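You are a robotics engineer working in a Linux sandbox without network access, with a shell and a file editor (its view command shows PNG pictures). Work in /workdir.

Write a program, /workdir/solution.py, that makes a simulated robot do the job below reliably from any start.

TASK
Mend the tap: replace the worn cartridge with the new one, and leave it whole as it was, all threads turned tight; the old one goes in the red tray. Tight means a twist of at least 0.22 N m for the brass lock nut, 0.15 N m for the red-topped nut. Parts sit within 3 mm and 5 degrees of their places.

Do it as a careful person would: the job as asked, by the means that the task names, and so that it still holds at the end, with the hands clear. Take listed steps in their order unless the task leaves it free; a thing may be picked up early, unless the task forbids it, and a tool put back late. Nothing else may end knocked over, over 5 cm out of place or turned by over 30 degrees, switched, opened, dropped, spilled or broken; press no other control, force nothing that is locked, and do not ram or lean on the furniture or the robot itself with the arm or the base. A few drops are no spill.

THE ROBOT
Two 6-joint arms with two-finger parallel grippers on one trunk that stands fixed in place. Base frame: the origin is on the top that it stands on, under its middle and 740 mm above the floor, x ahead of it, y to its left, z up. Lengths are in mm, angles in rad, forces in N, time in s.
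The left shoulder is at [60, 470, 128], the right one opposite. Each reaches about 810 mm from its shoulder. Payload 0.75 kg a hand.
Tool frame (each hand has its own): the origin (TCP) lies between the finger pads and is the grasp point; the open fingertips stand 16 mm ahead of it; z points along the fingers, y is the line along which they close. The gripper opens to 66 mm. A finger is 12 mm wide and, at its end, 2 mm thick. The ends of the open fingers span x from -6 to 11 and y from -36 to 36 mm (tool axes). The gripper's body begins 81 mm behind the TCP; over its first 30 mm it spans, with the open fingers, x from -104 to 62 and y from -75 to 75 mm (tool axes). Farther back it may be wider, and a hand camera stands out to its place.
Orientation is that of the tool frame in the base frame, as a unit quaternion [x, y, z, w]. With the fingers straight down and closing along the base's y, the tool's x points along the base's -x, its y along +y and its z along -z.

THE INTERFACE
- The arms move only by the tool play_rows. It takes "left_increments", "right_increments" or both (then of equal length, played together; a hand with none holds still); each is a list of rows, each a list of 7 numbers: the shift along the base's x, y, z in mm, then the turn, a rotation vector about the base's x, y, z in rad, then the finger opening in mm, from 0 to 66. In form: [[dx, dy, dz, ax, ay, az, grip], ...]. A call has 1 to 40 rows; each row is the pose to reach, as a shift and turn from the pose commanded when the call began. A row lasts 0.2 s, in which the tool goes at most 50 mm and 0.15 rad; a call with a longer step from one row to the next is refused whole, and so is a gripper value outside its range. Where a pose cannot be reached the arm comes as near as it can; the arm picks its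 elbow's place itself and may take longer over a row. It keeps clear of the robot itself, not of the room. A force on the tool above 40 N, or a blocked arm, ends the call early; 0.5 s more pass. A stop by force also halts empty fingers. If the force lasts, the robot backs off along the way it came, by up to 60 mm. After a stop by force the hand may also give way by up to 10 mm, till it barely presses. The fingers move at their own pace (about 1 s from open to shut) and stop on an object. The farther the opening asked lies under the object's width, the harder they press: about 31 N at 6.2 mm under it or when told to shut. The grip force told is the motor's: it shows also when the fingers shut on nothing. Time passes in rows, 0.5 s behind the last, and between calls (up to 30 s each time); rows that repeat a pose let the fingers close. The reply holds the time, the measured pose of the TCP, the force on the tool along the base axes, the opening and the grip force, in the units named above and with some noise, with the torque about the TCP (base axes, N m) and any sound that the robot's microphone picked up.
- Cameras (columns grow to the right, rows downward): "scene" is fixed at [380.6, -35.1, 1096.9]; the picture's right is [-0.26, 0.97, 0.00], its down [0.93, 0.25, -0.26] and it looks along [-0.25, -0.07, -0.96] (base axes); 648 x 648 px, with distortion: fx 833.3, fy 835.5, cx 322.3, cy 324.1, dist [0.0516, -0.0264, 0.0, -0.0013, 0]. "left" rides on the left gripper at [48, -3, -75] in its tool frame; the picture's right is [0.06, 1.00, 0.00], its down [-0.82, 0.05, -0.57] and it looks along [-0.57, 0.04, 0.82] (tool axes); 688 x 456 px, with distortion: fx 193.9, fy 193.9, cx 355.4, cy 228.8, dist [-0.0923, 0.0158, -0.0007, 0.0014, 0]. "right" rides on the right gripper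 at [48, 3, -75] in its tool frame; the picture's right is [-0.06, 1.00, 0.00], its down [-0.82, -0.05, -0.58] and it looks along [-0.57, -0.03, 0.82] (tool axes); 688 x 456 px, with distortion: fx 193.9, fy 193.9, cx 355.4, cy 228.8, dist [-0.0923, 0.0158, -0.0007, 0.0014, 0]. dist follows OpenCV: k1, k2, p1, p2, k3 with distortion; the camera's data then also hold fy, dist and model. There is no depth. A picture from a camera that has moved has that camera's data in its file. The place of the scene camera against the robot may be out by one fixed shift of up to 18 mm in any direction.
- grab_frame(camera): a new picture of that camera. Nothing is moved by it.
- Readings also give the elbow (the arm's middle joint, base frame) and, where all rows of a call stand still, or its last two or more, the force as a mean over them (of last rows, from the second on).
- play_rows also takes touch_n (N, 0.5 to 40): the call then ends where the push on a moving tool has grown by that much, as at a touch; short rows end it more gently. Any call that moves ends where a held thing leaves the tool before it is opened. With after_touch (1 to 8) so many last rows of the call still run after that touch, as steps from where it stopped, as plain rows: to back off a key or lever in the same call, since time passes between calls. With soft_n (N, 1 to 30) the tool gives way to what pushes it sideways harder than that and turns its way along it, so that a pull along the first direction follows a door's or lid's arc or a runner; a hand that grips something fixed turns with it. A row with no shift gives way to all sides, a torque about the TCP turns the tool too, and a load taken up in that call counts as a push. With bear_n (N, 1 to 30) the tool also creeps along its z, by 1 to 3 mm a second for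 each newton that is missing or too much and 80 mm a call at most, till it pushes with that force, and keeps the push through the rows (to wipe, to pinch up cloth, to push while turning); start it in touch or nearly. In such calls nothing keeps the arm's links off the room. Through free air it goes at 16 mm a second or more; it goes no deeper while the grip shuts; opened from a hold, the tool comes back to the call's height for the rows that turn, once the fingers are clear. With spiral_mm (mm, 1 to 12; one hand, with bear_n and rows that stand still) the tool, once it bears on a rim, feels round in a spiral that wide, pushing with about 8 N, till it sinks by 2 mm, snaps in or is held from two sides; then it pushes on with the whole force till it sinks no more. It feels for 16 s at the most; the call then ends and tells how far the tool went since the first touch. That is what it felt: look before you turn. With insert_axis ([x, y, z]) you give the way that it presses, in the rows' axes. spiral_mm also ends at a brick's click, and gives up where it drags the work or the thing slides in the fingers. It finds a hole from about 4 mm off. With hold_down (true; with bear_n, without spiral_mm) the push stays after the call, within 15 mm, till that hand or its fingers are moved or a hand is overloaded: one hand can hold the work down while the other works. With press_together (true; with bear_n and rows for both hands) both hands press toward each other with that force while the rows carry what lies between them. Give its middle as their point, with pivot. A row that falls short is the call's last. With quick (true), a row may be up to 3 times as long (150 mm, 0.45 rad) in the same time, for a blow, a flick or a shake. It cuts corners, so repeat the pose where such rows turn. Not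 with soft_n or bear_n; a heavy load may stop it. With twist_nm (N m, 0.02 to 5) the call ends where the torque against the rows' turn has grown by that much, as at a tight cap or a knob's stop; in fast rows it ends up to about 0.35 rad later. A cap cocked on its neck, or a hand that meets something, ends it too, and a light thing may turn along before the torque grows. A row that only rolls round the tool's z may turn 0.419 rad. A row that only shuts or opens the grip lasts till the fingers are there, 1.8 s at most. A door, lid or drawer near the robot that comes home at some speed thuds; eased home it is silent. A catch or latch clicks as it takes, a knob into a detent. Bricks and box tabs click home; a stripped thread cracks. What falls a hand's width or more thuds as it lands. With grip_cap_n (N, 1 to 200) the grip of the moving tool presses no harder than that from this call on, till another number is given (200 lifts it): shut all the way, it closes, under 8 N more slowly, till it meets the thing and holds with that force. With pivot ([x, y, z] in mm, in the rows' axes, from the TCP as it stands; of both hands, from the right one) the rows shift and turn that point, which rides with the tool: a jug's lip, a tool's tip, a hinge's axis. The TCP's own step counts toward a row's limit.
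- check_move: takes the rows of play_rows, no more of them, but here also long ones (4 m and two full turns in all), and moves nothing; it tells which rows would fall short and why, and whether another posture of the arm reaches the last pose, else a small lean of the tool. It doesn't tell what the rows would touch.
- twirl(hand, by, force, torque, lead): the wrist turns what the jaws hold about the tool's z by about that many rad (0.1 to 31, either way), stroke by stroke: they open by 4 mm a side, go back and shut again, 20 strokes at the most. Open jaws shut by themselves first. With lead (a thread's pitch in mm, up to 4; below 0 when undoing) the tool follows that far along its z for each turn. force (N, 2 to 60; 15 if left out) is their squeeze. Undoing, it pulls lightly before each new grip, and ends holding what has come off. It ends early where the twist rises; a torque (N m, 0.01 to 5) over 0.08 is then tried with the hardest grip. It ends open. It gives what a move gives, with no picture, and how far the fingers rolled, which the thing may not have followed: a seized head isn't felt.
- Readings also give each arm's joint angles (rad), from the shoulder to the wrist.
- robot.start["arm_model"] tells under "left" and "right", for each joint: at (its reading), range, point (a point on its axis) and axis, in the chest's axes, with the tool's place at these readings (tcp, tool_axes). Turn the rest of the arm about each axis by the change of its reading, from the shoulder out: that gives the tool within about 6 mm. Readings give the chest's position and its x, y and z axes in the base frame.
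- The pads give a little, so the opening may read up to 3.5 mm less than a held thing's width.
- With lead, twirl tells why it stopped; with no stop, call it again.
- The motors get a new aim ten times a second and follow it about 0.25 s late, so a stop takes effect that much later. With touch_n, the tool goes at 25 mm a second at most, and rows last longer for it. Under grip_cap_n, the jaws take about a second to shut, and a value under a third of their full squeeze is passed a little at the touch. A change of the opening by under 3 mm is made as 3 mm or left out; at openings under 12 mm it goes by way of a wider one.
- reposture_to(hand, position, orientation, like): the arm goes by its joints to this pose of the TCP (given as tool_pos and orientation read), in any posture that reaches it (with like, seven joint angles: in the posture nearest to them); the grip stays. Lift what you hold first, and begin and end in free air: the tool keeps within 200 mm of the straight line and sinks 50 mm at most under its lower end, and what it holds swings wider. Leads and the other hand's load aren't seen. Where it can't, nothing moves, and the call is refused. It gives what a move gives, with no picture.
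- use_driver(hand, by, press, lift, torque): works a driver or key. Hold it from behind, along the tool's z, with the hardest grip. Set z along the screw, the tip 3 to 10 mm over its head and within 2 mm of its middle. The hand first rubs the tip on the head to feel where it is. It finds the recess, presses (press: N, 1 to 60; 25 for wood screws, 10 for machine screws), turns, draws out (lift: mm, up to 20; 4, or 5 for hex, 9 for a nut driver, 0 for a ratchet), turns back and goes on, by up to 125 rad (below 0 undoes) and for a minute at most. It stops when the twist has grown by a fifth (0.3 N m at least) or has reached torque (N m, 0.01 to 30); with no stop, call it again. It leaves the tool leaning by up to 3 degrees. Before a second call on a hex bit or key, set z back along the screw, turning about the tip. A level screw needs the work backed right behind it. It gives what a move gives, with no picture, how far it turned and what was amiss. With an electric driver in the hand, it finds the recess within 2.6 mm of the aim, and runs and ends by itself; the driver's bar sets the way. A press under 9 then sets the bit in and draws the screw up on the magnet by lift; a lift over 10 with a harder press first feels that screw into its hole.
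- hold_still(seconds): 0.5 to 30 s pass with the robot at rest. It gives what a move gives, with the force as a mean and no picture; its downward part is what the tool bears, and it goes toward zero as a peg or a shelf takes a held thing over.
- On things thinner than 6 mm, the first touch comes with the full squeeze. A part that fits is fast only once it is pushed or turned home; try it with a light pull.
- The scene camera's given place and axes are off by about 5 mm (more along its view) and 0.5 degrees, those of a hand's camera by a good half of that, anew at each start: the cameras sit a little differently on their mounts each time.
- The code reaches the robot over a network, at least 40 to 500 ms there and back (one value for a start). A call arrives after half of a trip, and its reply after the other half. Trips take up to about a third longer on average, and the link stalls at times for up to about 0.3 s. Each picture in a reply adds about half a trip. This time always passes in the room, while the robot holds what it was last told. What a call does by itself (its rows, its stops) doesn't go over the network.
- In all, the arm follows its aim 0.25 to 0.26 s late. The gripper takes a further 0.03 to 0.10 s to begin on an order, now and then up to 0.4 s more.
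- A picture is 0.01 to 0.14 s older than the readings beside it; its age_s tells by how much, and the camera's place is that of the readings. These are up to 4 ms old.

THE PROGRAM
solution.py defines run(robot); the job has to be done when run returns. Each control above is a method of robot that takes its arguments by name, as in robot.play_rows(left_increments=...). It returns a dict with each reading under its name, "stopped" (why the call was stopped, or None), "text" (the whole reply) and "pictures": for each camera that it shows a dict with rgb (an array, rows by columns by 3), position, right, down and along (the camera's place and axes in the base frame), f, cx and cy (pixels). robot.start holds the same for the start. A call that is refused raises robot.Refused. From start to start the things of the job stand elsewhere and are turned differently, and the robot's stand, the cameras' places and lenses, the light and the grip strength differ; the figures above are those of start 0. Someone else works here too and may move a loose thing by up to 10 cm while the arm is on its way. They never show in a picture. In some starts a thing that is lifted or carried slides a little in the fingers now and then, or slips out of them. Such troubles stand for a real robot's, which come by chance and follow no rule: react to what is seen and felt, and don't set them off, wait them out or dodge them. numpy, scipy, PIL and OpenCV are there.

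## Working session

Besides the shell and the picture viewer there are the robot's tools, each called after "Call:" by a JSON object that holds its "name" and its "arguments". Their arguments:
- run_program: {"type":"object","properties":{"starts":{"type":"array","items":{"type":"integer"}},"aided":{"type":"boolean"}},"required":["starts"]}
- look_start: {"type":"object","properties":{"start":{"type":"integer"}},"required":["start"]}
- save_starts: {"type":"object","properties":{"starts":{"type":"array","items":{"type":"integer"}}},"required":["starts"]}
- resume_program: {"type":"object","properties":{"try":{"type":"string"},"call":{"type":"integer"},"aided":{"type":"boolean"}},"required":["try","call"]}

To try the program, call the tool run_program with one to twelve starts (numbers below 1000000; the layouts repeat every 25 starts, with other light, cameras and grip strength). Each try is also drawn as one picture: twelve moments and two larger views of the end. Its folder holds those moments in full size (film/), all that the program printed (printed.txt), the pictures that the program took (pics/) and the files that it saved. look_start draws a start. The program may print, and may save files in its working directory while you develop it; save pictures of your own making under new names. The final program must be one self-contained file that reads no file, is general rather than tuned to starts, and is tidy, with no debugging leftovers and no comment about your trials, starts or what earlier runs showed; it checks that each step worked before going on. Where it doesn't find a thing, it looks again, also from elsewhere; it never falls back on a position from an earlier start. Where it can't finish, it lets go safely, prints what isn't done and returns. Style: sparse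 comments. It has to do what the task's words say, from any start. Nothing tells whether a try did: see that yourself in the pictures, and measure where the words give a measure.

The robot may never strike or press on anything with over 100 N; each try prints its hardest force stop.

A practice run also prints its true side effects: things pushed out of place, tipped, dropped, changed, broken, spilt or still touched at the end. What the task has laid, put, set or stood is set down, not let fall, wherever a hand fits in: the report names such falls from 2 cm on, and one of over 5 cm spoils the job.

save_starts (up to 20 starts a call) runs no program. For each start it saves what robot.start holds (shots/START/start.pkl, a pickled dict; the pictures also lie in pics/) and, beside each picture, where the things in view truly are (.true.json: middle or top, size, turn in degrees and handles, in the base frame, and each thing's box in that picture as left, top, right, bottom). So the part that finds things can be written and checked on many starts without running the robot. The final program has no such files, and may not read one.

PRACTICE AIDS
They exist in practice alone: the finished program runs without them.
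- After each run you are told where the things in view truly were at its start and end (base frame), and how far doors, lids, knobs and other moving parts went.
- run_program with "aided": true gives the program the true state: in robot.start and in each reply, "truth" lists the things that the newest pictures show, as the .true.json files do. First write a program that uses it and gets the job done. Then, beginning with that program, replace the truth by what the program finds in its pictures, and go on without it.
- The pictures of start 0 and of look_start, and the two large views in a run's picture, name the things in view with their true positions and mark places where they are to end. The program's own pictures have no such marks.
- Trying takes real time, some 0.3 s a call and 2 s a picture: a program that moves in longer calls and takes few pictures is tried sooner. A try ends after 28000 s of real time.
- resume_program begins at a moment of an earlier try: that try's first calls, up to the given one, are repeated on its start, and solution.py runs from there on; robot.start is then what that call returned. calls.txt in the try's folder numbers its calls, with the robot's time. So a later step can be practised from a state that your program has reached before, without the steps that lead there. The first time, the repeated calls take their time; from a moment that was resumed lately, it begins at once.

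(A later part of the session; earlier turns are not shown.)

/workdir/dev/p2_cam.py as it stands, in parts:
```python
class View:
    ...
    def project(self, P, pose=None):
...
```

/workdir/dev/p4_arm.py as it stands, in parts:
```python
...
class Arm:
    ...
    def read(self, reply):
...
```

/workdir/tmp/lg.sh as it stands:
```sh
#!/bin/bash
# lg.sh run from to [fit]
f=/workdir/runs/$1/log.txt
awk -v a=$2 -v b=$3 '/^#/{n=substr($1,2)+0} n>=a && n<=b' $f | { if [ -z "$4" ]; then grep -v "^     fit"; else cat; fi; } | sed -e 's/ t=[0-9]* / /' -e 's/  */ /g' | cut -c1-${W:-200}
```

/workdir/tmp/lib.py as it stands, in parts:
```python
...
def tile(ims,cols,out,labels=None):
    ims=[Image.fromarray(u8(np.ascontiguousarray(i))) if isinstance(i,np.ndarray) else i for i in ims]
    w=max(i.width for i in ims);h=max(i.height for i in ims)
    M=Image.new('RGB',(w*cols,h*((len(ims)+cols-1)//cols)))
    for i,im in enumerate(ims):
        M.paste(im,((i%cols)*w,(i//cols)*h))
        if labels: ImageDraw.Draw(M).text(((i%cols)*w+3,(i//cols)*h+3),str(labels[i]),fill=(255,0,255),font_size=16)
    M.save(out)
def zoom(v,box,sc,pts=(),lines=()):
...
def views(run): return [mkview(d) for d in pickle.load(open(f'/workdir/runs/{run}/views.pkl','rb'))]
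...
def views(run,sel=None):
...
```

Call:
{"name": "run_program", "arguments": {"starts": [126,127,128,130,133,140,141,142,143,144,146,148]}}

```text
start 126: the program ran to its end; ended at 888 s after 570 calls; force stops 0; side effects: none; picture: runs/035_start126/film.png
truly, at the start (base frame, mm): new cartridge middle [146.0, -302.0, 44.0], turned -72.0 degrees; cross handle middle [115.0, 0.0, 138.0], turned 90.0 degrees; gold dome cover middle [115.0, 0.0, 99.0], turned 90.0 degrees; scrap tray top [173.0, 219.0, 4.0], turned 87.0 degrees; red tray middle [173.0, 219.0, 15.0], turned 87.0 degrees
truly, at the end (base frame, mm): cross handle middle [115.0, 0.0, 138.0], turned 91.0 degrees; gold dome cover middle [115.0, 0.0, 99.0], turned 89.0 degrees; worn cartridge middle [164.0, 230.0, 48.0], turned 90.0 degrees; scrap tray top [173.0, 219.0, 4.0], turned 87.0 degrees; red tray middle [173.0, 219.0, 15.0], turned 87.0 degrees
right [101.35   3.26  -0.39] [ 0.7 -0.  -0.2 -0.4  2.9  2.1 -3.1] [ 2.1 -0.3  2.3] n 16 rms 0.70
left [118.65   1.96  -2.52] [ 0.5  0.   0.2  0.4 -1.7  0.2  0.7] [ 3.4 -2.5 -2. ] n 16 rms 0.76
main right tray [159. 229.   4.] new [ 136. -298.   -0.]
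0 strip red-topped nut   from call  41  t=194 real=215 at=[  59.8 -139.    -0. ] axis=[-0.   0.1]
1 strip cross handle     from call 102  t=228 real=257 at=[ -62.  -140.3   -0.1] axis=[ 0.5 -0. ]
  #135 comes_loose<take_off<fetch  ['heard: pop']
2 strip dome cover       from call 125  t=266 real=294 at=[128.9 -99.5   0. ] axis=[-0.1  0.1]
3 strip lock nut         from call 151  t=401 real=443 at=[   9.1 -211.5   -0.1] axis=[0.4 0.1]
4 scrap worn cartridge   from call 235  t=453 real=490 at=[ 47.4 230.1   4. ] axis=[-0.6  0.2]
5 fit new cartridge      from call 268  t=505 real=544 at=[ 0.1  0.5 75.9] axis=[0. 0.]
6 fit lock nut           from call 305  t=671 real=724 at=[ 0.4  0.2 80.3] axis=[0.4 0.1]
  #460 bear<press_home<fit  ['heard: snap']
7 fit dome cover         from call 420  t=729 real=788 at=[-0.2 -0.  79.3] axis=[-0.1  0.1]
8 fit cross handle       from call 463  t=763 real=830 at=[ -0.2   0.3 124.2] axis=[ 0.5 -0. ]
9 fit red-topped nut     from call 489  t=876 real=982 at=[ -0.2   0.1 153.2] axis=[-0.   0.1]
end at call 565

start 127: the program ran to its end; ended at 887 s after 565 calls; force stops 0; side effects: none; picture: runs/035_start127/film.png
truly, at the start (base frame, mm): new cartridge middle [174.0, -120.0, 44.0], turned -117.0 degrees; cross handle middle [115.0, 0.0, 138.0], turned 90.0 degrees; gold dome cover middle [115.0, 0.0, 99.0], turned 90.0 degrees; red-topped nut top [-135.0, 0.0, 0.0], turned 90.0 degrees; scrap tray top [123.0, 220.0, 4.0], turned 74.0 degrees; red tray middle [123.0, 220.0, 15.0], turned 74.0 degrees
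truly, at the end (base frame, mm): new cartridge middle [115.0, -1.0, 120.0], turned -39.0 degrees; cross handle middle [115.0, -1.0, 138.0], turned 90.0 degrees; brass lock nut middle [115.0, 0.0, 95.0], turned -173.0 degrees; gold dome cover middle [115.0, 0.0, 99.0], turned 90.0 degrees; red-topped nut top [-135.0, 0.0, 0.0], turned 90.0 degrees; worn cartridge middle [127.0, 223.0, 48.0], turned 99.0 degrees; scrap tray top [123.0, 220.0, 4.0], turned 74.0 degrees; red tray middle [123.0, 220.0, 15.0], turned 74.0 degrees
right [109.89   3.53  -0.18] [ 0.8 -0.   0.2 -0.7  3.1 -0.2 -0.8] [-6.5 -3.3  5.2] n 16 rms 0.77
left [121.23   3.66  -3.36] [ 0.5  0.   0.6  0.4 -2.2 -0.1 -0.1] [ 0.3 -1.8  0.6] n 16 rms 0.80
main right tray [112. 234.   4.] new [ 169. -111.   -0.]
0 strip red-topped nut   from call  41  t=183 real=211 at=[ -40.8 -150.    -0. ] axis=[-0.2 -0.2]
1 strip cross handle     from call 100  t=222 real=260 at=[-130.6 -140.5    0. ] axis=[0.1 0.1]
  #137 comes_loose<take_off<fetch  ['heard: pop']
2 strip dome cover       from call 127  t=258 real=295 at=[  29.8 -202.     0. ] axis=[-0.3  0.5]
3 strip lock nut         from call 150  t=392 real=442 at=[ 129.  -170.5   -0.2] axis=[-0.3  0.4]
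4 scrap worn cartridge   from call 235  t=444 real=487 at=[  9.9 224.1   4. ] axis=[-1.1  0.3]
  #280 move<travel<put_on stopped in row 5 (right hand): the held thing left the tool; the commanded pose is now the measured one 
the new cartridge slipped in the fingers
5 fit new cartridge      from call 268  t=522 real=561 at=[-0.2 -0.6 76.1] axis=[0. 0.]
6 fit lock nut           from call 317  t=669 real=721 at=[-0.2  0.1 81.6] axis=[-0.3  0.4]
  #450 bear<press_home<fit  ['heard: snap']
7 fit dome cover         from call 416  t=721 real=778 at=[-0.5  0.1 80.2] axis=[-0.3  0.5]
8 fit cross handle       from call 453  t=760 real=822 at=[ -0.   -0.7 124.1] axis=[0.1 0.1]
9 fit red-topped nut     from call 482  t=876 real=978 at=[ -0.2  -0.2 152.7] axis=[-0.2 -0.2]
end at call 560

start 128: the program ran to its end; ended at 833 s after 541 calls; force stops 0; side effects: none; picture: runs/035_start128/film.png
truly, at the start (base frame, mm): new cartridge middle [140.0, -160.0, 44.0], turned 46.0 degrees; cross handle middle [115.0, 0.0, 138.0], turned 90.0 degrees; gold dome cover middle [115.0, 0.0, 99.0], turned 90.0 degrees; red-topped nut top [-135.0, 0.0, 0.0], turned 90.0 degrees; scrap tray top [28.0, 193.0, 4.0], turned 109.0 degrees; red tray middle [28.0, 193.0, 15.0], turned 109.0 degrees
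truly, at the end (base frame, mm): cross handle middle [115.0, -1.0, 138.0], turned 89.0 degrees; brass lock nut middle [115.0, 0.0, 95.0], turned -54.0 degrees; gold dome cover middle [115.0, 0.0, 99.0], turned 90.0 degrees; red-topped nut top [-135.0, 0.0, 0.0], turned 90.0 degrees; worn cartridge middle [21.0, 194.0, 48.0], turned 90.0 degrees; scrap tray top [28.0, 193.0, 4.0], turned 109.0 degrees; red tray middle [28.0, 193.0, 15.0], turned 109.0 degrees
right [129.64  -3.73   1.2 ] [-0.7  0.   0.3 -0.2 -2.1 -2.3 -0.7] [1.1 1.7 2.6] n 18 rms 1.01
left [113.78   0.3   -0.93] [ 0.  -0.   0.1 -0.8  0.4  0.7 -4.7] [-3.1 -1.   5.7] n 16 rms 0.65
main right tray [ 49. 190.   5.] new [ 153. -166.    1.]
0 strip red-topped nut   from call  41  t=190 real=212 at=[ -69.4 -139.6   -0.1] axis=[-0.3  0.1]
1 strip cross handle     from call 106  t=227 real=259 at=[ 100.9 -120.1   -0.1] axis=[0.  0.4]
  #143 comes_loose<take_off<fetch  ['heard: pop']
2 strip dome cover       from call 132  t=267 real=299 at=[-147.8 -131.4    0.1] axis=[-0.8  0.9]
3 strip lock nut         from call 160  t=380 real=427 at=[ -38.8 -220.6   -0.2] axis=[-0.7  0.7]
4 scrap worn cartridge   from call 228  t=450 real=495 at=[-93.9 194.2   4. ] axis=[0.2 0.1]
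5 fit new cartridge      from call 272  t=491 real=534 at=[-0.2 -0.1 75.6] axis=[0. 0.]
6 fit lock nut           from call 300  t=614 real=669 at=[-0.7  0.3 80.8] axis=[-0.7  0.7]
  #424 bear<press_home<fit  ['heard: snap']
7 fit dome cover         from call 384  t=670 real=727 at=[-0.8  0.5 80.3] axis=[-0.8  0.9]
8 fit cross handle       from call 427  t=705 real=772 at=[ -0.3  -0.3 124. ] axis=[0.  0.4]
9 fit red-topped nut     from call 454  t=823 real=923 at=[ -0.2   0.2 152.9] axis=[-0.3  0.1]
end at call 536

start 130: the program ran to its end; ended at 448 s after 261 calls; force stops 0; side effects: none; picture: runs/035_start130/film.png
truly, at the start (base frame, mm): new cartridge middle [188.0, -200.0, 44.0], turned 58.0 degrees; cross handle middle [115.0, -100.0, 138.0], turned 90.0 degrees; gold dome cover middle [115.0, -100.0, 99.0], turned 90.0 degrees; scrap tray top [175.0, 149.0, 4.0], turned 55.0 degrees
truly, at the end (base frame, mm): new cartridge middle [188.0, -200.0, 44.0], turned 58.0 degrees; cross handle middle [13.0, -208.0, 14.0], turned 44.0 degrees; brass lock nut middle [-87.0, -167.0, 15.0], turned -74.0 degrees; gold dome cover middle [127.0, -257.0, 20.0], turned 96.0 degrees; red-topped nut top [-135.0, -100.0, 0.0], turned 90.0 degrees; worn cartridge middle [97.0, -93.0, 124.0], turned 73.0 degrees; scrap tray top [175.0, 149.0, 4.0], turned 55.0 degrees; red tray middle [175.0, 149.0, 15.0], turned 55.0 degrees
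right [ 121.64 -100.15   -3.39] [ 0.2  0.   0.   0.4  0.4 -2.2  2.8] [ 3.6 -0.6  0.6] n 16 rms 0.64
left [ 107.53 -107.3     4.24] [-1.2 -0.  -0.8 -0.6  5.3 -1.9  0.6] [ 1.3 -1.   0.6] n 13 rms 0.68
main right tray [180. 155.   1.] new [ 196. -203.   -3.]
0 strip red-topped nut   from call  36  t=178 real=217 at=[-129.4  -27.9   -0. ] axis=[-0.1 -0.3]
1 strip cross handle     from call  99  t=214 real=254 at=[-101.9 -109.1   -0. ] axis=[ 0.2 -0.3]
  #132 comes_loose<take_off<fetch  ['heard: pop']
2 strip dome cover       from call 121  t=249 real=289 at=[  10.6 -158.1   -0.1] axis=[-0.7 -0.7]
3 strip lock nut         from call 144  t=364 real=423 at=[-201.5  -67.2   -0.1] axis=[-0.3 -0.8]
  #221 move<take_off<fetch stopped in row 5 (right hand): the held thing left the tool; the commanded pose is now the measured one 
the worn cartridge slipped in the fingers
FAILED at call 261 Trouble('the worn cartridge was not found')

start 133: the program ran to its end; ended at 1093 s after 580 calls; force stops 0; side effects: none; picture: runs/035_start133/film.png
truly, at the start (base frame, mm): new cartridge middle [189.0, -209.0, 44.0], turned -102.0 degrees; cross handle middle [115.0, -100.0, 138.0], turned 90.0 degrees; gold dome cover middle [115.0, -100.0, 99.0], turned 90.0 degrees; scrap tray top [119.0, 135.0, 4.0], turned 75.0 degrees
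truly, at the end (base frame, mm): cross handle middle [115.0, -99.0, 138.0], turned 90.0 degrees; gold dome cover middle [115.0, -100.0, 99.0], turned 95.0 degrees; worn cartridge middle [92.0, 110.0, 48.0], turned 89.0 degrees; scrap tray top [119.0, 135.0, 4.0], turned 75.0 degrees; red tray middle [119.0, 135.0, 15.0], turned 75.0 degrees
right [113.75 -99.91  -1.03] [-0.3 -0.   0.2 -0.3 -0.7  0.9 -5.5] [ 2.4  1.9 -2.1] n 16 rms 0.55
left [ 114.98 -103.18    0.54] [-0.8 -0.  -0.6 -0.2  2.3 -2.4  3.2] [-1.8  1.   3.7] n 13 rms 0.79
main right tray [117. 143.   3.] new [ 188. -213.   -1.]
0 strip red-topped nut   from call  36  t=197 real=222 at=[-130.6  -37.9   -0. ] axis=[-0.3 -0.1]
1 strip cross handle     from call  94  t=239 real=266 at=[ -91.5 -119.4   -0. ] axis=[ 0.3 -0.2]
  #127 comes_loose<take_off<fetch  ['heard: pop']
2 strip dome cover       from call 116  t=283 real=308 at=[   0.2 -148.     0. ] axis=[-0.8  0.3]
3 strip lock nut         from call 140  t=417 real=455 at=[-210.5  -19.2   -0.2] axis=[-0.2  0.1]
4 scrap worn cartridge   from call 206  t=537 real=569 at=[-23.6 209.9   4. ] axis=[-0.6 -0.1]
5 fit new cartridge      from call 270  t=589 real=615 at=[-0.1  0.6 76.2] axis=[0. 0.]
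6 fit lock nut           from call 298  t=747 real=788 at=[-0.4 -0.2 81.4] axis=[-0.2  0.1]
  #419 bear<press_home<fit  ['heard: snap']
the dome cover does not sit in its place
  #436 comes_loose<take_off<fetch  ['heard: pop']
  #464 bear<press_home<fit  ['heard: snap']
7 fit dome cover         from call 382  t=884 real=917 at=[-0.9 -0.1 81.2] axis=[-0.8  0.3]
8 fit cross handle       from call 467  t=935 real=971 at=[  0.3   1.3 123.6] axis=[ 0.3 -0.2]
9 fit red-topped nut     from call 497  t=1080 real=1151 at=[ -0.5   0.4 153.7] axis=[-0.3 -0.1]
end at call 575

start 140: the program ran to its end; ended at 1042 s after 557 calls; force stops 0; side effects: none; picture: runs/035_start140/film.png
truly, at the start (base frame, mm): new cartridge middle [46.0, -225.0, 44.0], turned 126.0 degrees; cross handle middle [115.0, 0.0, 138.0], turned 90.0 degrees; gold dome cover middle [115.0, 0.0, 99.0], turned 90.0 degrees; red-topped nut top [-135.0, 0.0, 0.0], turned 90.0 degrees; scrap tray top [204.0, 223.0, 4.0], turned 80.0 degrees; red tray middle [204.0, 223.0, 15.0], turned 80.0 degrees
truly, at the end (base frame, mm): cross handle middle [115.0, 0.0, 138.0], turned 90.0 degrees; gold dome cover middle [115.0, 0.0, 99.0], turned 90.0 degrees; red-topped nut top [-135.0, 0.0, 0.0], turned 90.0 degrees; worn cartridge middle [196.0, 249.0, 48.0], turned 90.0 degrees; scrap tray top [204.0, 222.0, 4.0], turned 80.0 degrees; red tray middle [204.0, 222.0, 15.0], turned 80.0 degrees
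right [121.38   0.98  -2.9 ] [ 0.2 -0.   0.2  0.3  0.8 -2.3 -0.1] [ 1.4  0.4 -1.3] n 16 rms 0.77
left [114.36   0.16  -2.65] [-0.3  0.  -0.1  0.4  0.7 -0.5  3.5] [ 0.4  3.8 -0.8] n 16 rms 0.65
main right tray [210. 229.   1.] new [  52. -225.   -3.]
0 strip red-topped nut   from call  41  t=220 real=238 at=[  61.  -139.7   -0. ] axis=[-0.3  0. ]
1 strip cross handle     from call 100  t=268 real=289 at=[ -59.9 -138.3   -0. ] axis=[ 0.  -0.2]
  #138 comes_loose<take_off<fetch  ['heard: pop']
2 strip dome cover       from call 127  t=318 real=337 at=[131.1 -99.7  -0.1] axis=[-0.8 -0.2]
3 strip lock nut         from call 155  t=476 real=506 at=[-160.2 -130.2   -0.1] axis=[-0.6 -0.6]
4 scrap worn cartridge   from call 240  t=538 real=565 at=[ 79.6 249.6   4. ] axis=[-0.2  0.6]
5 fit new cartridge      from call 273  t=590 real=615 at=[ 0.1  0.1 76.2] axis=[0. 0.]
6 fit lock nut           from call 301  t=782 real=824 at=[ 0.1  0.2 80.1] axis=[-0.6 -0.6]
  #445 bear<press_home<fit  ['heard: snap']
7 fit dome cover         from call 409  t=846 real=888 at=[-1.  -0.3 81. ] axis=[-0.8 -0.2]
8 fit cross handle       from call 448  t=891 real=936 at=[ -0.2  -0.2 123.6] axis=[ 0.  -0.2]
9 fit red-topped nut     from call 476  t=1028 real=1097 at=[ -0.3  -0.1 153.6] axis=[-0.3  0. ]
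end at call 552

start 141: the program ran to its end; ended at 918 s after 573 calls; force stops 0; side effects: none; picture: runs/035_start141/film.png
truly, at the start (base frame, mm): new cartridge middle [209.0, -81.0, 44.0], turned 111.0 degrees; cross handle middle [115.0, 0.0, 138.0], turned 90.0 degrees; gold dome cover middle [115.0, 0.0, 99.0], turned 90.0 degrees; red-topped nut top [-135.0, 0.0, 0.0], turned 90.0 degrees; scrap tray top [111.0, 244.0, 4.0], turned 99.0 degrees; red tray middle [111.0, 244.0, 15.0], turned 99.0 degrees
truly, at the end (base frame, mm): new cartridge middle [115.0, 0.0, 120.0], turned 111.0 degrees; cross handle middle [115.0, 0.0, 138.0], turned 90.0 degrees; gold dome cover middle [115.0, 0.0, 99.0], turned 90.0 degrees; red-topped nut top [-135.0, 0.0, 0.0], turned 90.0 degrees; worn cartridge middle [107.0, 247.0, 48.0], turned 90.0 degrees; scrap tray top [111.0, 244.0, 4.0], turned 99.0 degrees; red tray middle [111.0, 244.0, 15.0], turned 99.0 degrees
right [128.41  -2.52  -1.8 ] [-0.5  0.   0.1 -0.  -2.  -2.6  0.4] [-1.9  0.3  4.1] n 16 rms 0.72
left [113.23  -5.61   0.03] [-1.1 -0.  -0.5 -0.6  4.1 -2.1 -0.1] [-0.1 -0.7 -2.3] n 16 rms 0.73
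main right tray [126. 250.   2.] new [222. -88.  -2.]
0 strip red-topped nut   from call  41  t=200 real=231 at=[ -60.3 -139.5   -0.1] axis=[ 0.2 -0.1]
1 strip cross handle     from call 106  t=235 real=266 at=[  38.8 -149.9   -0.1] axis=[ 0.7 -0. ]
  #140 comes_loose<take_off<fetch  ['heard: pop']
2 strip dome cover       from call 130  t=276 real=309 at=[-150.6 -130.2   -0.1] axis=[ 0.1 -0. ]
3 strip lock nut         from call 157  t=388 real=431 at=[ -39.8 -220.    -0.2] axis=[ 0.2 -0.1]
4 scrap worn cartridge   from call 224  t=440 real=479 at=[ -7.  246.    4.1] axis=[-0.7 -0.2]
5 fit new cartridge      from call 257  t=485 real=521 at=[ 0.2 -0.5 75.7] axis=[0. 0.]
6 fit lock nut           from call 288  t=612 real=653 at=[ 0.2 -0.1 81.1] axis=[ 0.2 -0.1]
  #412 bear<press_home<fit  ['heard: snap']
7 fit dome cover         from call 371  t=673 real=720 at=[-0.5 -0.  80.3] axis=[ 0.1 -0. ]
8 fit cross handle       from call 415  t=711 real=766 at=[  0.5  -0.3 124. ] axis=[ 0.7 -0. ]
the fingers did not close on the red-topped nut
9 fit red-topped nut     from call 442  t=907 real=999 at=[  0.3  -0.3 152. ] axis=[ 0.2 -0.1]
end at call 568

start 142: the program ran to its end; ended at 938 s after 533 calls; force stops 0; side effects: none; picture: runs/035_start142/film.png
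truly, at the start (base frame, mm): new cartridge middle [213.0, -162.0, 44.0], turned 76.0 degrees; cross handle middle [115.0, -100.0, 138.0], turned 90.0 degrees; gold dome cover middle [115.0, -100.0, 99.0], turned 90.0 degrees; red-topped nut top [-135.0, -100.0, 0.0], turned 90.0 degrees; scrap tray top [92.0, 149.0, 4.0], turned 78.0 degrees
truly, at the end (base frame, mm): cross handle middle [115.0, -100.0, 138.0], turned 90.0 degrees; gold dome cover middle [115.0, -100.0, 99.0], turned 90.0 degrees; red-topped nut top [-135.0, -100.0, 0.0], turned 90.0 degrees; worn cartridge middle [68.0, 125.0, 48.0], turned 90.0 degrees; scrap tray top [92.0, 149.0, 4.0], turned 78.0 degrees; red tray middle [92.0, 149.0, 15.0], turned 78.0 degrees
right [ 113.74 -102.49   -5.42] [ 0.2 -0.  -0.2  1.5  0.4 -0.9  1.8] [3.1 1.2 1.6] n 16 rms 0.80
left [ 118.44 -100.46    3.25] [ 0.2  0.   0.1 -0.7  0.5 -0.3  4.6] [-1.8  3.5  1.4] n 13 rms 0.58
main right tray [ 88. 150.  -1.] new [ 212. -164.   -5.]
0 strip red-topped nut   from call  36  t=187 real=215 at=[-129.7  -37.1   -0. ] axis=[-0.5 -0.4]
1 strip cross handle     from call  96  t=226 real=266 at=[ -89.6 -118.9   -0. ] axis=[-0.1 -0.6]
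  #128 comes_loose<take_off<fetch  ['heard: pop']
2 strip dome cover       from call 118  t=270 real=311 at=[  60.3 -139.    -0.2] axis=[-1.1 -1. ]
3 strip lock nut         from call 144  t=392 real=452 at=[-190.5  -97.2   -0.1] axis=[-0.8 -1.1]
4 scrap worn cartridge   from call 208  t=506 real=557 at=[-46.9 223.9   4. ] axis=[-0. -1.]
5 fit new cartridge      from call 275  t=557 real=603 at=[-1.4  0.1 77.8] axis=[0. 0.]
6 fit lock nut           from call 304  t=695 real=759 at=[-0.1 -0.  80.3] axis=[-0.8 -1.1]
  #420 bear<press_home<fit  ['heard: snap']
7 fit dome cover         from call 385  t=756 real=827 at=[-0.9 -0.2 80.5] axis=[-1.1 -1. ]
8 fit cross handle       from call 423  t=797 real=876 at=[ -0.4  -0.6 124.2] axis=[-0.1 -0.6]
9 fit red-topped nut     from call 450  t=926 real=1033 at=[ -0.7  -0.2 153.6] axis=[-0.5 -0.4]
end at call 528

start 143: the program ran to its end; ended at 1323 s after 997 calls; force stops 0; side effects: none; picture: runs/035_start143/film.png
truly, at the start (base frame, mm): new cartridge middle [142.0, 37.0, 44.0], turned 137.0 degrees; cross handle middle [15.0, 100.0, 138.0], turned 90.0 degrees; gold dome cover middle [15.0, 100.0, 99.0], turned 90.0 degrees; scrap tray top [112.0, 272.0, 4.0], turned 102.0 degrees; red tray middle [112.0, 272.0, 15.0], turned 102.0 degrees
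truly, at the end (base frame, mm): cross handle middle [15.0, 100.0, 138.0], turned 90.0 degrees; gold dome cover middle [15.0, 100.0, 99.0], turned 84.0 degrees; worn cartridge middle [83.0, 297.0, 48.0], turned 45.0 degrees; scrap tray top [112.0, 271.0, 4.0], turned 102.0 degrees; red tray middle [112.0, 271.0, 15.0], turned 102.0 degrees
right [23.49 97.66  3.41] [ 0.3 -0.  -0.4  0.1  0.1 -2.2 -2.5] [ 1.6 -0.4 -1. ] n 11 rms 0.62
left [ 4.07 98.88 -0.22] [-0.9 -0.  -0.4 -0.6  2.8  1.7  2.6] [0.4 2.  0.8] n 16 rms 0.75
main left tray [108. 276.   4.] new [131.  32.  -0.]
0 strip red-topped nut   from call  40  t=274 real=319 at=[-91.1 122.   -0.1] axis=[-0.  -0.1]
1 strip cross handle     from call 196  t=306 real=359 at=[-101.6  212.3   -0.1] axis=[0.3 0.4]
  #228 comes_loose<take_off<fetch  ['heard: pop']
2 strip dome cover       from call 218  t=343 real=401 at=[-40.8 162.1  -0. ] axis=[ 0.  -0.4]
3 strip lock nut         from call 243  t=603 real=660 at=[-190.6  170.9   -0.2] axis=[0.5 0.3]
4 scrap worn cartridge   from call 445  t=651 real=716 at=[ 69.3 197.3   4. ] axis=[-0.2 -0.4]
5 fit new cartridge      from call 480  t=686 real=753 at=[-1.  -0.4 77.8] axis=[0. 0.]
6 fit lock nut           from call 505  t=990 real=1069 at=[ 0.4  0.8 79.7] axis=[0.5 0.3]
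  #777 bear<press_home<fit  ['heard: snap']
7 fit dome cover         from call 741  t=1041 real=1117 at=[-0.1  0.1 79.2] axis=[ 0.  -0.4]
8 fit cross handle       from call 780  t=1076 real=1155 at=[ -0.3   0.4 124.5] axis=[0.3 0.4]
9 fit red-topped nut     from call 807  t=1313 real=1399 at=[ -0.3   0.  153.1] axis=[-0.  -0.1]
end at call 992

start 144: the program ran to its end; ended at 767 s after 509 calls; force stops 0; side effects: none; picture: runs/035_start144/film.png
truly, at the start (base frame, mm): new cartridge middle [163.0, -29.0, 44.0], turned -68.0 degrees; cross handle middle [115.0, 100.0, 138.0], turned 90.0 degrees; gold dome cover middle [115.0, 100.0, 99.0], turned 90.0 degrees; red-topped nut top [-135.0, 100.0, 0.0], turned 90.0 degrees; worn cartridge middle [115.0, 100.0, 120.0], turned 90.0 degrees; scrap tray top [181.0, 299.0, 4.0], turned 62.0 degrees; red tray middle [181.0, 299.0, 15.0], turned 62.0 degrees
truly, at the end (base frame, mm): cross handle middle [115.0, 100.0, 138.0], turned 89.0 degrees; gold dome cover middle [115.0, 100.0, 99.0], turned 91.0 degrees; red-topped nut top [-135.0, 100.0, 0.0], turned 90.0 degrees; worn cartridge middle [180.0, 304.0, 48.0], turned 90.0 degrees; scrap tray top [181.0, 299.0, 4.0], turned 62.0 degrees; red tray middle [181.0, 299.0, 15.0], turned 62.0 degrees
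right [106.03 103.79   0.5 ] [ 0.6 -0.  -0.3  0.2  2.8 -0.1  1.7] [ 6.5  0.2 -1. ] n 13 rms 0.61
left [107.7   99.07   0.52] [-0.1 -0.  -0.2 -0.5  1.   1.4 -2.9] [ 2.5 -0.9 -0. ] n 16 rms 0.58
main left tray [172. 306.   5.] new [156. -35.   0.]
0 strip red-topped nut   from call  36  t=167 real=200 at=[-131.6   40.6   -0.1] axis=[-0.1  0.3]
1 strip cross handle     from call 101  t=201 real=239 at=[-91.9 121.9  -0. ] axis=[ 0.7 -0.1]
  #137 comes_loose<take_off<fetch  ['heard: pop']
2 strip dome cover       from call 124  t=241 real=279 at=[-192.2  101.3   -0.2] axis=[0.2 0.1]
3 strip lock nut         from call 153  t=353 real=408 at=[137.2  70.4  -0.1] axis=[0.8 0.1]
4 scrap worn cartridge   from call 218  t=395 real=447 at=[ 66.7 203.2   4. ] axis=[-0.6 -0.2]
5 fit new cartridge      from call 248  t=432 real=481 at=[-0.4  0.2 75.5] axis=[0. 0.]
6 fit lock nut           from call 277  t=556 real=617 at=[ 0.2  0.1 81.2] axis=[0.8 0.1]
  #395 bear<press_home<fit  ['heard: snap']
7 fit dome cover         from call 359  t=608 real=671 at=[-0.1  0.1 79.1] axis=[0.2 0.1]
8 fit cross handle       from call 398  t=643 real=716 at=[ -0.2   0.7 123.3] axis=[ 0.7 -0.1]
9 fit red-topped nut     from call 425  t=757 real=882 at=[  0.2   0.1 152. ] axis=[-0.1  0.3]
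end at call 504

start 146: the program ran to its end; ended at 1073 s after 645 calls; force stops 0; side effects: none; picture: runs/035_start146/film.png
truly, at the start (base frame, mm): new cartridge middle [231.0, -145.0, 44.0], turned -99.0 degrees; cross handle middle [115.0, -100.0, 138.0], turned 90.0 degrees; gold dome cover middle [115.0, -100.0, 99.0], turned 90.0 degrees; red-topped nut top [-135.0, -100.0, 0.0], turned 90.0 degrees; scrap tray top [139.0, 106.0, 4.0], turned 89.0 degrees
truly, at the end (base frame, mm): new cartridge middle [115.0, -100.0, 120.0], turned -19.0 degrees; cross handle middle [115.0, -101.0, 138.0], turned 91.0 degrees; gold dome cover middle [115.0, -100.0, 99.0], turned 90.0 degrees; red-topped nut top [-135.0, -100.0, 0.0], turned 90.0 degrees; worn cartridge middle [142.0, 104.0, 48.0], turned 83.0 degrees; scrap tray top [139.0, 106.0, 4.0], turned 89.0 degrees; red tray middle [139.0, 106.0, 15.0], turned 89.0 degrees
right [111.14 -99.5   -1.17] [ 0.3 -0.  -0.1  0.   1.5  0.6 -0.1] [ 3.9  3.6 -2.6] n 16 rms 0.64
left [121.89 -97.73   1.34] [ 0.3  0.   0.3 -0.1 -1.1 -0.7 -2. ] [ 0.1 -3.5  2.5] n 13 rms 0.65
main right tray [135. 111.   3.] new [ 227. -144.   -1.]
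0 strip red-topped nut   from call  37  t=173 real=195 at=[-129.7  -40.8   -0. ] axis=[-0.3 -0.5]
1 strip cross handle     from call  97  t=207 real=238 at=[ -90.4 -122.3   -0. ] axis=[ 0.3 -0.4]
  #129 comes_loose<take_off<fetch  ['heard: pop']
2 strip dome cover       from call 118  t=247 real=283 at=[  59.9 -140.9   -0.1] axis=[-0.7 -0.3]
3 strip lock nut         from call 144  t=367 real=415 at=[-190.1 -100.6   -0.2] axis=[-0.1 -0.5]
4 scrap worn cartridge   from call 213  t=460 real=503 at=[ 25.2 203.5   3.9] axis=[-0.3 -0.3]
5 fit new cartridge      from call 270  t=511 real=548 at=[-0.3 -0.7 77.1] axis=[0. 0.]
  #310 move<travel<put_on stopped in row 7 (right hand): the held thing left the tool; the commanded pose is now the measured one 
the lock nut slipped in the fingers
  #332 move<rise<pick stopped in row 6 (right hand): the held thing left the tool; the commanded pose is now the measured one 
the lock nut slipped in the fingers
6 fit lock nut           from call 301  t=848 real=903 at=[-0.1 -0.2 81.4] axis=[-0.1 -0.5]
  #530 bear<press_home<fit  ['heard: snap']
7 fit dome cover         from call 496  t=902 real=954 at=[-0.8 -0.1 81.4] axis=[-0.7 -0.3]
8 fit cross handle       from call 533  t=941 real=999 at=[  0.3  -0.8 124.6] axis=[ 0.3 -0.4]
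9 fit red-topped nut     from call 562  t=1062 real=1146 at=[ -0.1  -0.4 152.9] axis=[-0.3 -0.5]
end at call 640

start 148: the program ran to its end; ended at 949 s after 524 calls; force stops 0; side effects: none; picture: runs/035_start148/film.png
truly, at the start (base frame, mm): new cartridge middle [124.0, -171.0, 44.0], turned 16.0 degrees; cross handle middle [115.0, 0.0, 138.0], turned 90.0 degrees; gold dome cover middle [115.0, 0.0, 99.0], turned 90.0 degrees; scrap tray top [191.0, 227.0, 4.0], turned 124.0 degrees; red tray middle [191.0, 227.0, 15.0], turned 124.0 degrees
truly, at the end (base frame, mm): cross handle middle [116.0, 0.0, 138.0], turned 90.0 degrees; gold dome cover middle [115.0, 0.0, 99.0], turned 90.0 degrees; worn cartridge middle [172.0, 240.0, 48.0], turned 90.0 degrees; scrap tray top [191.0, 227.0, 4.0], turned 124.0 degrees; red tray middle [191.0, 227.0, 15.0], turned 124.0 degrees
right [123.71  -1.23  -3.42] [-0.2  0.   0.4  0.3 -1.  -2.4  0.5] [-1.5  2.5  2.6] n 16 rms 0.79
left [123.37  -1.02  -1.44] [-0.2 -0.   0.   0.1  0.8 -2.8  1.7] [-1.2 -0.9  1.9] n 16 rms 0.54
main right tray [202. 234.   1.] new [ 132. -173.   -3.]
0 strip red-topped nut   from call  41  t=201 real=227 at=[  90.1 -119.6   -0. ] axis=[-0.3 -0.4]
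1 strip cross handle     from call  99  t=246 real=276 at=[ -70.4 -140.9   -0. ] axis=[-0.3 -0.4]
  #136 comes_loose<take_off<fetch  ['heard: pop']
2 strip dome cover       from call 125  t=292 real=322 at=[  89.1 -200.4   -0.1] axis=[-1.  -0.5]
3 strip lock nut         from call 153  t=432 real=477 at=[-171.7 -146.9   -0.1] axis=[-0.7 -0.4]
4 scrap worn cartridge   from call 225  t=493 real=535 at=[ 56.  240.    4.1] axis=[-0.6 -0.1]
5 fit new cartridge      from call 259  t=544 real=582 at=[ 0.   0.4 76.3] axis=[0. 0.]
6 fit lock nut           from call 289  t=694 real=742 at=[-0.2 -0.2 80.5] axis=[-0.7 -0.4]
  #410 bear<press_home<fit  ['heard: snap']
7 fit dome cover         from call 373  t=758 real=814 at=[-1.1 -0.2 80.5] axis=[-1.  -0.5]
8 fit cross handle       from call 413  t=802 real=866 at=[  0.2  -0.2 124. ] axis=[-0.3 -0.4]
9 fit red-topped nut     from call 442  t=936 real=1057 at=[ -0.7  -0.2 153.1] axis=[-0.3 -0.4]
end at call 519
```

View /workdir/runs/035_start130/film.png

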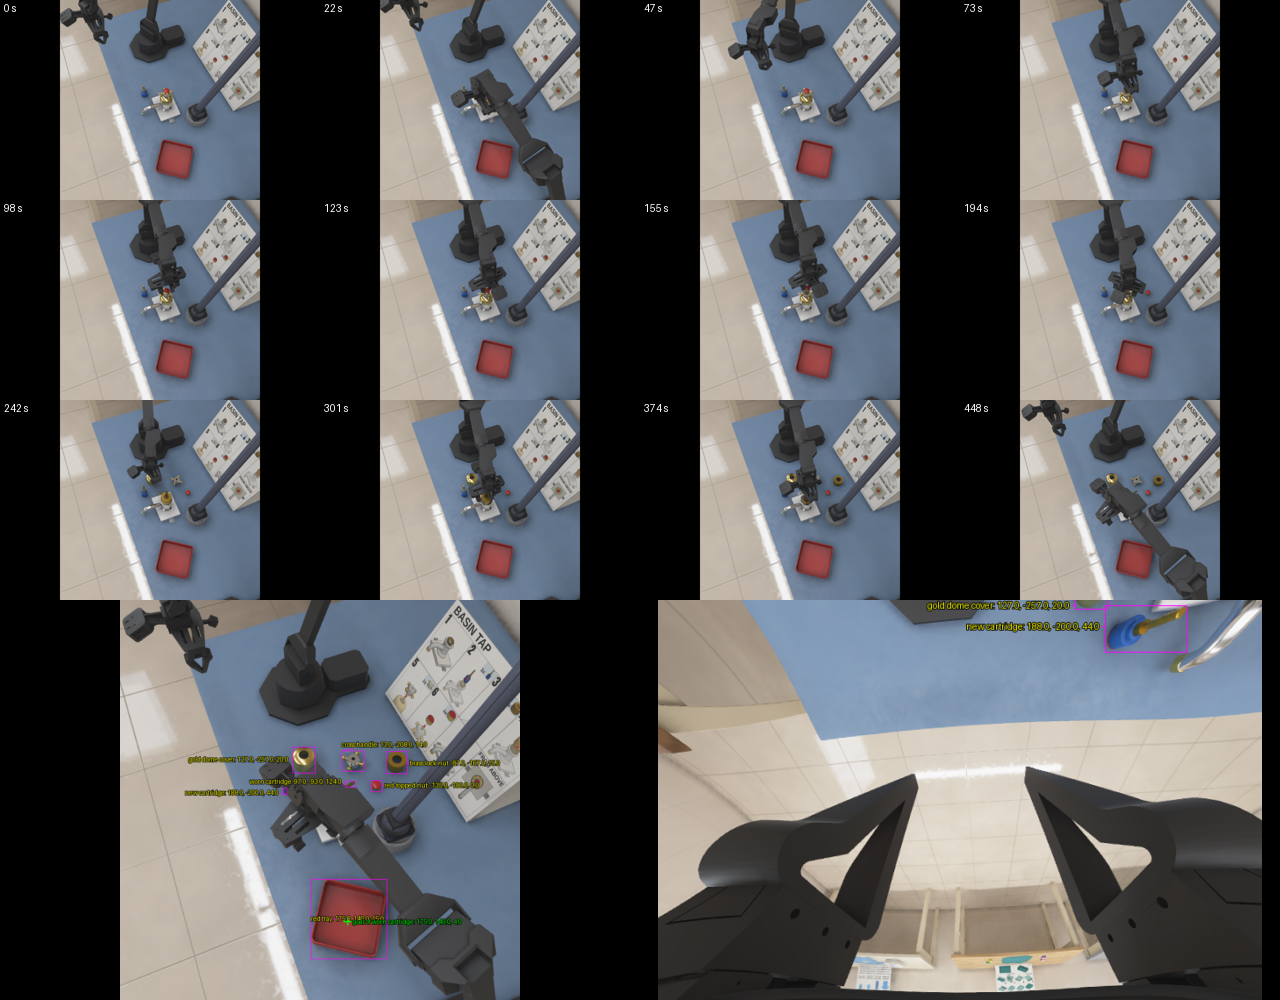

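```bash
cd /workdir && W=190 tmp/lg.sh 035_start130 208 261 | head -90; cat tmp/lib.py
```

```text
#208 r fingers<release<set_down p=[-203.3 -68.1 25.1] tilt=[-0.3 0.5] yaw=-0.00 open=62.6 gf=0 F=[ 0. 1.4 -0.3] Mz=0.04 dev=[ 0 -1 -1 0 3 0] 
#209 r move<set_down<set_aside p=[-203.7 -67.7 121.3] tilt=[-0.1 0.4] yaw=-0.01 open=62.6 gf=0 F=[ 0.3 1.1 -5. ] Mz=0.12 dev=[ 4 -10 -11 0 6 3] 
#210 LOOK strip lock nut set_down<set_aside<strip 
 see lock nut 0.75 [-201.5 -67.2 -0.1] tilt 0.00 turn -0.00
==== 4 scrap worn cartridge
#211 r move<travel<take_off p=[-203.9 -66.8 201.2] tilt=[ 0.2 -0.2] yaw=-0.00 open=62.6 gf=0 F=[-1. 0. -4.6] Mz=-0.08 dev=[ -5 -13 -4 1 -3 -3] 
#212 r move<travel<take_off p=[ 0.3 -1.1 201.1] tilt=[0.1 0.1] yaw=-0.00 open=46.6 gf=0 F=[-2.1 -8.7 -3.8] Mz=-0.11 dev=[ -4 9 -10 1 1 -5] 
#213 r move<travel<take_off p=[ -0.5 0.1 139.5] tilt=[0.1 0.1] yaw=-0.00 open=46.6 gf=0 F=[0.9 0.6 3.2] Mz=0.12 dev=[4 7 5 1 0 6] 
#214 LOOK scrap worn cartridge take_off<fetch<scrap 
 on tap worn cartridge [-0.5 -0.7 76.5] yaw -0.00 share 0.54 like 1.01
#215 r move<take_off<fetch p=[ 0. -1.2 139.3] tilt=[-0. -0.2] yaw=-0.00 open=46.6 gf=0 F=[0.7 7.9 0.4] Mz=-0.01 dev=[ -4 -11 6 1 0 3] 
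#216 r lower<take_off<fetch p=[ -1.4 -0.9 131.2] tilt=[-0.2 -0.2] yaw=-0.01 open=46.6 gf=0 F=[1.4 1. 3.3] Mz=0.14 dev=[ 4 6 9 -2 -5 3] 
#217 r lower<take_off<fetch p=[ 0. -1.1 123.4] tilt=[-0.2 -0.2] yaw=-0.01 open=46.6 gf=0 F=[-0.6 2. 3.7] Mz=-0.13 dev=[-3 6 9 -3 -6 -6] 
#218 r lower<take_off<fetch p=[ -0.6 -1.1 114.4] tilt=[ 0.1 -0.2] yaw=-0.01 open=46.6 gf=0 F=[1.8 1.4 3.4] Mz=-0.02 dev=[ 5 6 6 1 -2 -11] 
#219 r fingers<grip<take_off p=[ -0.6 -1.2 114.2] tilt=[-0. -0.2] yaw=-0.00 open=30.6 gf=33 F=[0.2 0.1 3.8] Mz=-0.14 dev=[ 6 6 5 -1 -2 -7] 
#220 r comes_loose<take_off<fetch p=[ -0.8 -1.7 121.2] tilt=[-0. -0.5] yaw=-0.00 open=30.6 gf=33 F=[ 0.3 0.4 -5.6] Mz=-0.05 dev=[ 5 -15 -9 0 -2 -5] 
#221 r move<take_off<fetch p=[ 1.3 -1.7 142.6] tilt=[-0. -0.5] yaw=-0.00 open=0.0 gf=25 F=[-0.5 0.6 -5.2] Mz=0.05 dev=[ -3 -13 -9 -1 2 3] stopped in row 5 (right hand): the held thing left t
#222 r slack<save_caught<recover p=[ 0.7 -2.3 141.4] tilt=[-0.1 -0.6] yaw=-0.01 open=0.0 gf=24 F=[-0.8 -5.4 3.1] Mz=-0.15 dev=[ 0 -3 -5 -2 2 -2] 
#223 r fingers<save_caught<recover p=[ 0.7 -2.2 141.3] tilt=[-0.1 -0.7] yaw=-0.00 open=0.0 gf=25 F=[-0.8 -5.5 3.1] Mz=-0.18 dev=[-1 -4 -3 -1 0 2] 
#224 r slack<release<recover p=[ 0.8 -1.8 141.2] tilt=[-0. -0.6] yaw=-0.00 open=0.0 gf=24 F=[1. 2.3 6.8] Mz=-0.12 dev=[-1 -2 -1 2 3 -3] 
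#225 r fingers<release<recover p=[ -0.3 -2.1 139.3] tilt=[-0.1 -1. ] yaw=-0.00 open=46.8 gf=0 F=[-0. 1.2 4.3] Mz=-0.09 dev=[-3 -6 -3 1 2 -3] 
#226 r move<rise<recover p=[ -0.9 -3.3 188. ] tilt=[-0.5 -1.9] yaw=0.00 open=46.8 gf=0 F=[-0.2 1.1 -4.1] Mz=-0.12 dev=[ -2 -16 -14 -1 2 -2] 
#227 r move<travel<look_from p=[ -1.9 -4.4 190.7] tilt=[-0.3 -0.7] yaw=0.00 open=46.8 gf=0 F=[2.4 9.5 2.2] Mz=0.13 dev=[ 5 -14 4 -2 -2 7] 
#228 r move<travel<look_from p=[ -0.1 -1.2 193.7] tilt=[ 0.2 -0.3] yaw=-0.00 open=65.8 gf=0 F=[-1.4 -7.3 -3.3] Mz=0.15 dev=[ -4 6 -11 1 2 5] 
#229 LOOK scrap worn cartridge look_from<recover<carry_out 
 on tap worn cartridge [-0.5 -0.1 76.8] yaw 0.00 share 0.28 like 0.75
#230 r move<travel<look_from p=[ 0.3 -1.4 199.4] tilt=[0.2 0.1] yaw=-0.00 open=65.8 gf=0 F=[-0.4 1.2 -3.9] Mz=-0.09 dev=[ -4 -11 -10 2 3 -5] 
#231 r move<travel<look_from p=[ -0.7 -3.6 199.1] tilt=[-0.1 -0.2] yaw=-0.00 open=65.8 gf=0 F=[1.6 9.8 2.1] Mz=-0.10 dev=[ 3 -12 6 1 1 -4] 
#232 LOOK scrap worn cartridge look_from<recover<carry_out 
 see worn cartridge 0.42
#233 r move<travel<look_from p=[ -1.5 -3.1 223. ] tilt=[-0.1 -0.2] yaw=0.00 open=65.8 gf=0 F=[ 0.5 0.5 -4.8] Mz=-0.06 dev=[ 2 -13 -8 -1 0 -2] 
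#234 r move<travel<look_from p=[ 47.4 -70.8 223.9] tilt=[0. 0.2] yaw=-0.00 open=65.8 gf=0 F=[2.5 8.1 3.3] Mz=-0.11 dev=[-4 -8 5 -1 -1 -5] 
#235 LOOK scrap worn cartridge look_from<search<recover 
 see worn cartridge 0.42
#236 r move<travel<look_from p=[-61.7 -90.3 224.5] tilt=[-0. 0.1] yaw=0.40 open=65.8 gf=0 F=[0.2 6.8 2.6] Mz=-0.09 dev=[ 4 -8 6 0 1 -5] 
#237 LOOK scrap worn cartridge look_from<search<recover 
 see worn cartridge 0.42
#238 r move<travel<look_from p=[138.5 39.1 225.4] tilt=[0.3 0. ] yaw=-0.00 open=65.8 gf=0 F=[ -5.5 -10.9 -5.4] Mz=0.10 dev=[ -4 9 -10 3 2 6] 
#239 LOOK scrap worn cartridge look_from<search<recover 
 see worn cartridge 0.42
#240 r move<travel<look_from p=[ 127.8 -181.5 225.9] tilt=[ 0.1 -0.1] yaw=-0.01 open=65.8 gf=0 F=[4.2 5.5 2.5] Mz=-0.12 dev=[-4 -9 6 2 0 -8] 
#241 LOOK scrap worn cartridge look_from<search<recover 
 see worn cartridge 0.42
#242 r move<travel<look_from p=[-141.9 -158.9 226. ] tilt=[-0.3 -0.2] yaw=-0.01 open=65.8 gf=0 F=[ 3.2 -4. -4.3] Mz=0.15 dev=[ 9 4 -7 -2 -2 8] 
#243 r move<travel<look_from p=[-142.4 -159.7 224.3] tilt=[-0.2 0.4] yaw=-0.01 open=65.8 gf=0 F=[-0.8 6.1 3.5] Mz=0.17 dev=[ 4 -6 6 -1 0 5] 
#244 LOOK scrap worn cartridge look_from<search<recover 
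 see worn cartridge 0.42
#245 r move<travel<look_from p=[ 79.4 98.6 225.1] tilt=[0.2 0.1] yaw=1.20 open=65.8 gf=0 F=[ -4.6 -14.3 -6.5] Mz=-0.11 dev=[ -3 11 -13 1 4 -4] 
#246 LOOK scrap worn cartridge look_from<search<recover 
 see worn cartridge 0.42
#247 r move<travel<park p=[ 79.8 97.5 261.8] tilt=[0.2 0.1] yaw=1.20 open=65.8 gf=0 F=[ -5.5 -14.9 -7.7] Mz=-0.09 dev=[ -6 13 -14 2 6 -3] 
#248 r move<travel<park p=[ 178.7 -340.3 262. ] tilt=[0.4 0.2] yaw=0.00 open=65.8 gf=0 F=[-5.4 0.5 -4.3] Mz=-0.10 dev=[-3 6 -7 -1 2 -1] 
#249 l move<travel<look_from p=[ 56.9 277.9 254.2] tilt=[-0.1 0.1] yaw=0.02 open=66.0 gf=0 F=[-1.2 6.4 -4.9] Mz=-0.09 dev=[ 6 3 -6 0 -1 6] 
#250 l move<travel<look_from p=[ 56.3 278.1 215.2] tilt=[-0.2 0. ] yaw=0.02 open=66.0 gf=0 F=[ 4.2 -7.3 2.3] Mz=-0.04 dev=[ 6 -12 6 -2 -1 4] 
#251 LOOK scrap worn cartridge look_from<search<recover 
 see worn cartridge 0.42
#252 l move<travel<look_from p=[-54.3 297.3 215.6] tilt=[0.1 0.2] yaw=-0.38 open=66.0 gf=0 F=[ 1. -7.1 2.2] Mz=0.00 dev=[ 4 -9 5 0 0 -2] 
#253 LOOK scrap worn cartridge look_from<search<recover 
 see worn cartridge 0.42
#254 l move<travel<look_from p=[148.1 171.1 216.9] tilt=[ 0.2 -0.2] yaw=0.02 open=66.0 gf=0 F=[-5.1 10.2 -5. ] Mz=-0.13 dev=[ -4 10 -12 1 4 6] 
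#255 LOOK scrap worn cartridge look_from<search<recover 
 see worn cartridge 0.42
#256 l move<travel<look_from p=[133.9 391. 216.7] tilt=[-0. 0.] yaw=0.02 open=66.0 gf=0 F=[ 2.8 -4.2 1.2] Mz=0.06 dev=[-4 -8 4 0 2 -3] 
#257 LOOK scrap worn cartridge look_from<search<recover 
 see worn cartridge 0.42
#258 l move<travel<look_from p=[-135.5 363.9 216.5] tilt=[-0.1 -0.2] yaw=0.02 open=66.0 gf=0 F=[ 3.2 4. -3.9] Mz=-0.12 dev=[ 6 5 -9 -1 2 6] 
#259 LOOK scrap worn cartridge look_from<search<recover 
 see worn cartridge 0.42
#260 l move<travel<look_from p=[ 90.4 109.4 216.9] tilt=[ 0.2 -0.3] yaw=-1.18 open=66.0 gf=0 F=[-4.7 13.5 -5.8] Mz=0.06 dev=[ -5 10 -12 1 6 -3] 
#261 LOOK scrap worn cartridge look_from<search<recover 
 see worn cartridge 0.42
import pickle,sys,json,glob,os
from PIL import Image, ImageDraw
for _f in sorted(glob.glob('/workdir/dev/p[0-9]*.py')): exec(open(_f).read())
np.set_printoptions(precision=2,suppress=True,linewidth=200)
def start(s):
    d=pickle.load(open(f'/workdir/shots/{s}/start.pkl','rb'))
    t={th['name']:th for th in json.load(open(f'/workdir/shots/{s}/pics/000_scene.true.json'))['things']}
    return d,t
def u8(a): return np.clip(a,0,255).astype(np.uint8)
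def ortho(v,c,z,half,res=0.25,pose=None):
    g=np.arange(-half,half,res)
    X,Y=np.meshgrid(g,g,indexing='ij')
    P=np.stack([X+c[0],Y+c[1],0*X+z],-1)
    uv=v.project(P,pose).astype(np.float32)
    return u8(cv2.remap(v.rgb,uv[...,0],uv[...,1],cv2.INTER_CUBIC))
def tile(ims,cols,out,labels=None):
    ims=[Image.fromarray(u8(np.ascontiguousarray(i))) if isinstance(i,np.ndarray) else i for i in ims]
    w=max(i.width for i in ims);h=max(i.height for i in ims)
    M=Image.new('RGB',(w*cols,h*((len(ims)+cols-1)//cols)))
    for i,im in enumerate(ims):
        M.paste(im,((i%cols)*w,(i//cols)*h))
        if labels: ImageDraw.Draw(M).text(((i%cols)*w+3,(i//cols)*h+3),str(labels[i]),fill=(255,0,255),font_size=16)
    M.save(out)
def zoom(v,box,sc,pts=(),lines=()):
    x0,y0,x1,y1=[int(b) for b in box]
    im=Image.fromarray(u8(v.rgb if hasattr(v,'rgb') else v)).crop((x0,y0,x1,y1)).resize((int((x1-x0)*sc),int((y1-y0)*sc)),Image.BICUBIC)
    d=ImageDraw.Draw(im)
    for uv,col in pts:
        for u,w in np.reshape(uv,(-1,2)):
            x,y=(u-x0+.5)*sc,(w-y0+.5)*sc
            d.ellipse((x-1.2,y-1.2,x+1.2,y+1.2),fill=col)
    for uv,col in lines:
        d.line([((u-x0+.5)*sc,(w-y0+.5)*sc) for u,w in uv],fill=col)
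    return im
def side(v,c,z0,z1,half,res=0.2,pose=None,grid=10):
    p=(pose or v.pose)[0]
    n=np.array([c[0]-p[0],c[1]-p[1],0.]);n/=np.linalg.norm(n);t=np.array([n[1],-n[0],0])
    Z,A=np.meshgrid(np.arange(z1,z0,-res),np.arange(-half,half,res),indexing='ij')
    P=np.array([c[0],c[1],0.])+A[...,None]*t+Z[...,None]*UP
    uv=v.project(P,pose).astype(np.float32)
    im=Image.fromarray(u8(cv2.remap(v.rgb,uv[...,0],uv[...,1],cv2.INTER_CUBIC))); dr=ImageDraw.Draw(im)
    for z in range(int(np.ceil(z0/grid))*grid,z1+1,grid):
        dr.text((0,(z1-z)/res-5),str(z),fill=(255,0,0))
        for a in range(-half//grid*grid,half+1,grid):
            x,y=(a+half)/res,(z1-z)/res
            dr.rectangle((x-1,y-1,x,y),fill=(255,0,0) if a else (0,255,0))
    return im
class Fake:
    Refused=Exception
    def __init__(s,start): s.start=start
def replay_view(arm,pic,reply):
    arm.read(reply); arm.robot.grab_frame=lambda camera:{'pictures':{camera:pic}}
    return arm.look()
exec(open('/workdir/dev/x_harness.py').read())
def views(run): return [mkview(d) for d in pickle.load(open(f'/workdir/runs/{run}/views.pkl','rb'))]
def getjob(run,k=0):
    d=pickle.load(open('/workdir/shots/0/start.pkl','rb'))
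    return load(Fake(d),f'/workdir/runs/{run}/s{k}.pkl')
def views(run,sel=None):
    out=[]
    D=pickle.load(open(f'/workdir/runs/{run}/views.pkl','rb'))
    F=[f for f in sorted(glob.glob(f'/workdir/runs/{run}/pics/*.png'),key=lambda f:int(os.path.basename(f).split('_')[0])) if 'scene' not in f and not os.path.basename(f).startswith('000')]
    F=F[len(F)-len(D):] if len(F)>=len(D) else F
    for d,f in zip(D,F):
        if sel and not sel(d): continue
        d['rgb']=np.array(Image.open(f).convert('RGB')); d['file']=f
        v=View.__new__(View); v.__dict__.update(d); v.develop(v.rgb.astype(np.float32)); out.append(v)
    return out
def mk(d):
    v=View.__new__(View); v.__dict__.update(d); v.develop(np.array(Image.open(d['file']).convert('RGB')).astype(np.float32)); return v
```

```bash
cd /workdir && cat > tmp/v1.py <<'E'
exec(open('/workdir/tmp/lib.py').read())
vs=views('035_start130',lambda d:d['call'] in (214,229,235,237,239,246))
ims=[]
for v in vs:
    u=v.project(np.array([[0,0,110.]]))[0]
    ims.append(zoom(v,(u[0]-70,u[1]-70,u[0]+70,u[1]+70),3.2))
tile(ims,3,'tmp/a.png',[v.call for v in vs])
E
python3 tmp/v1.py
```

```text
(no output)
```

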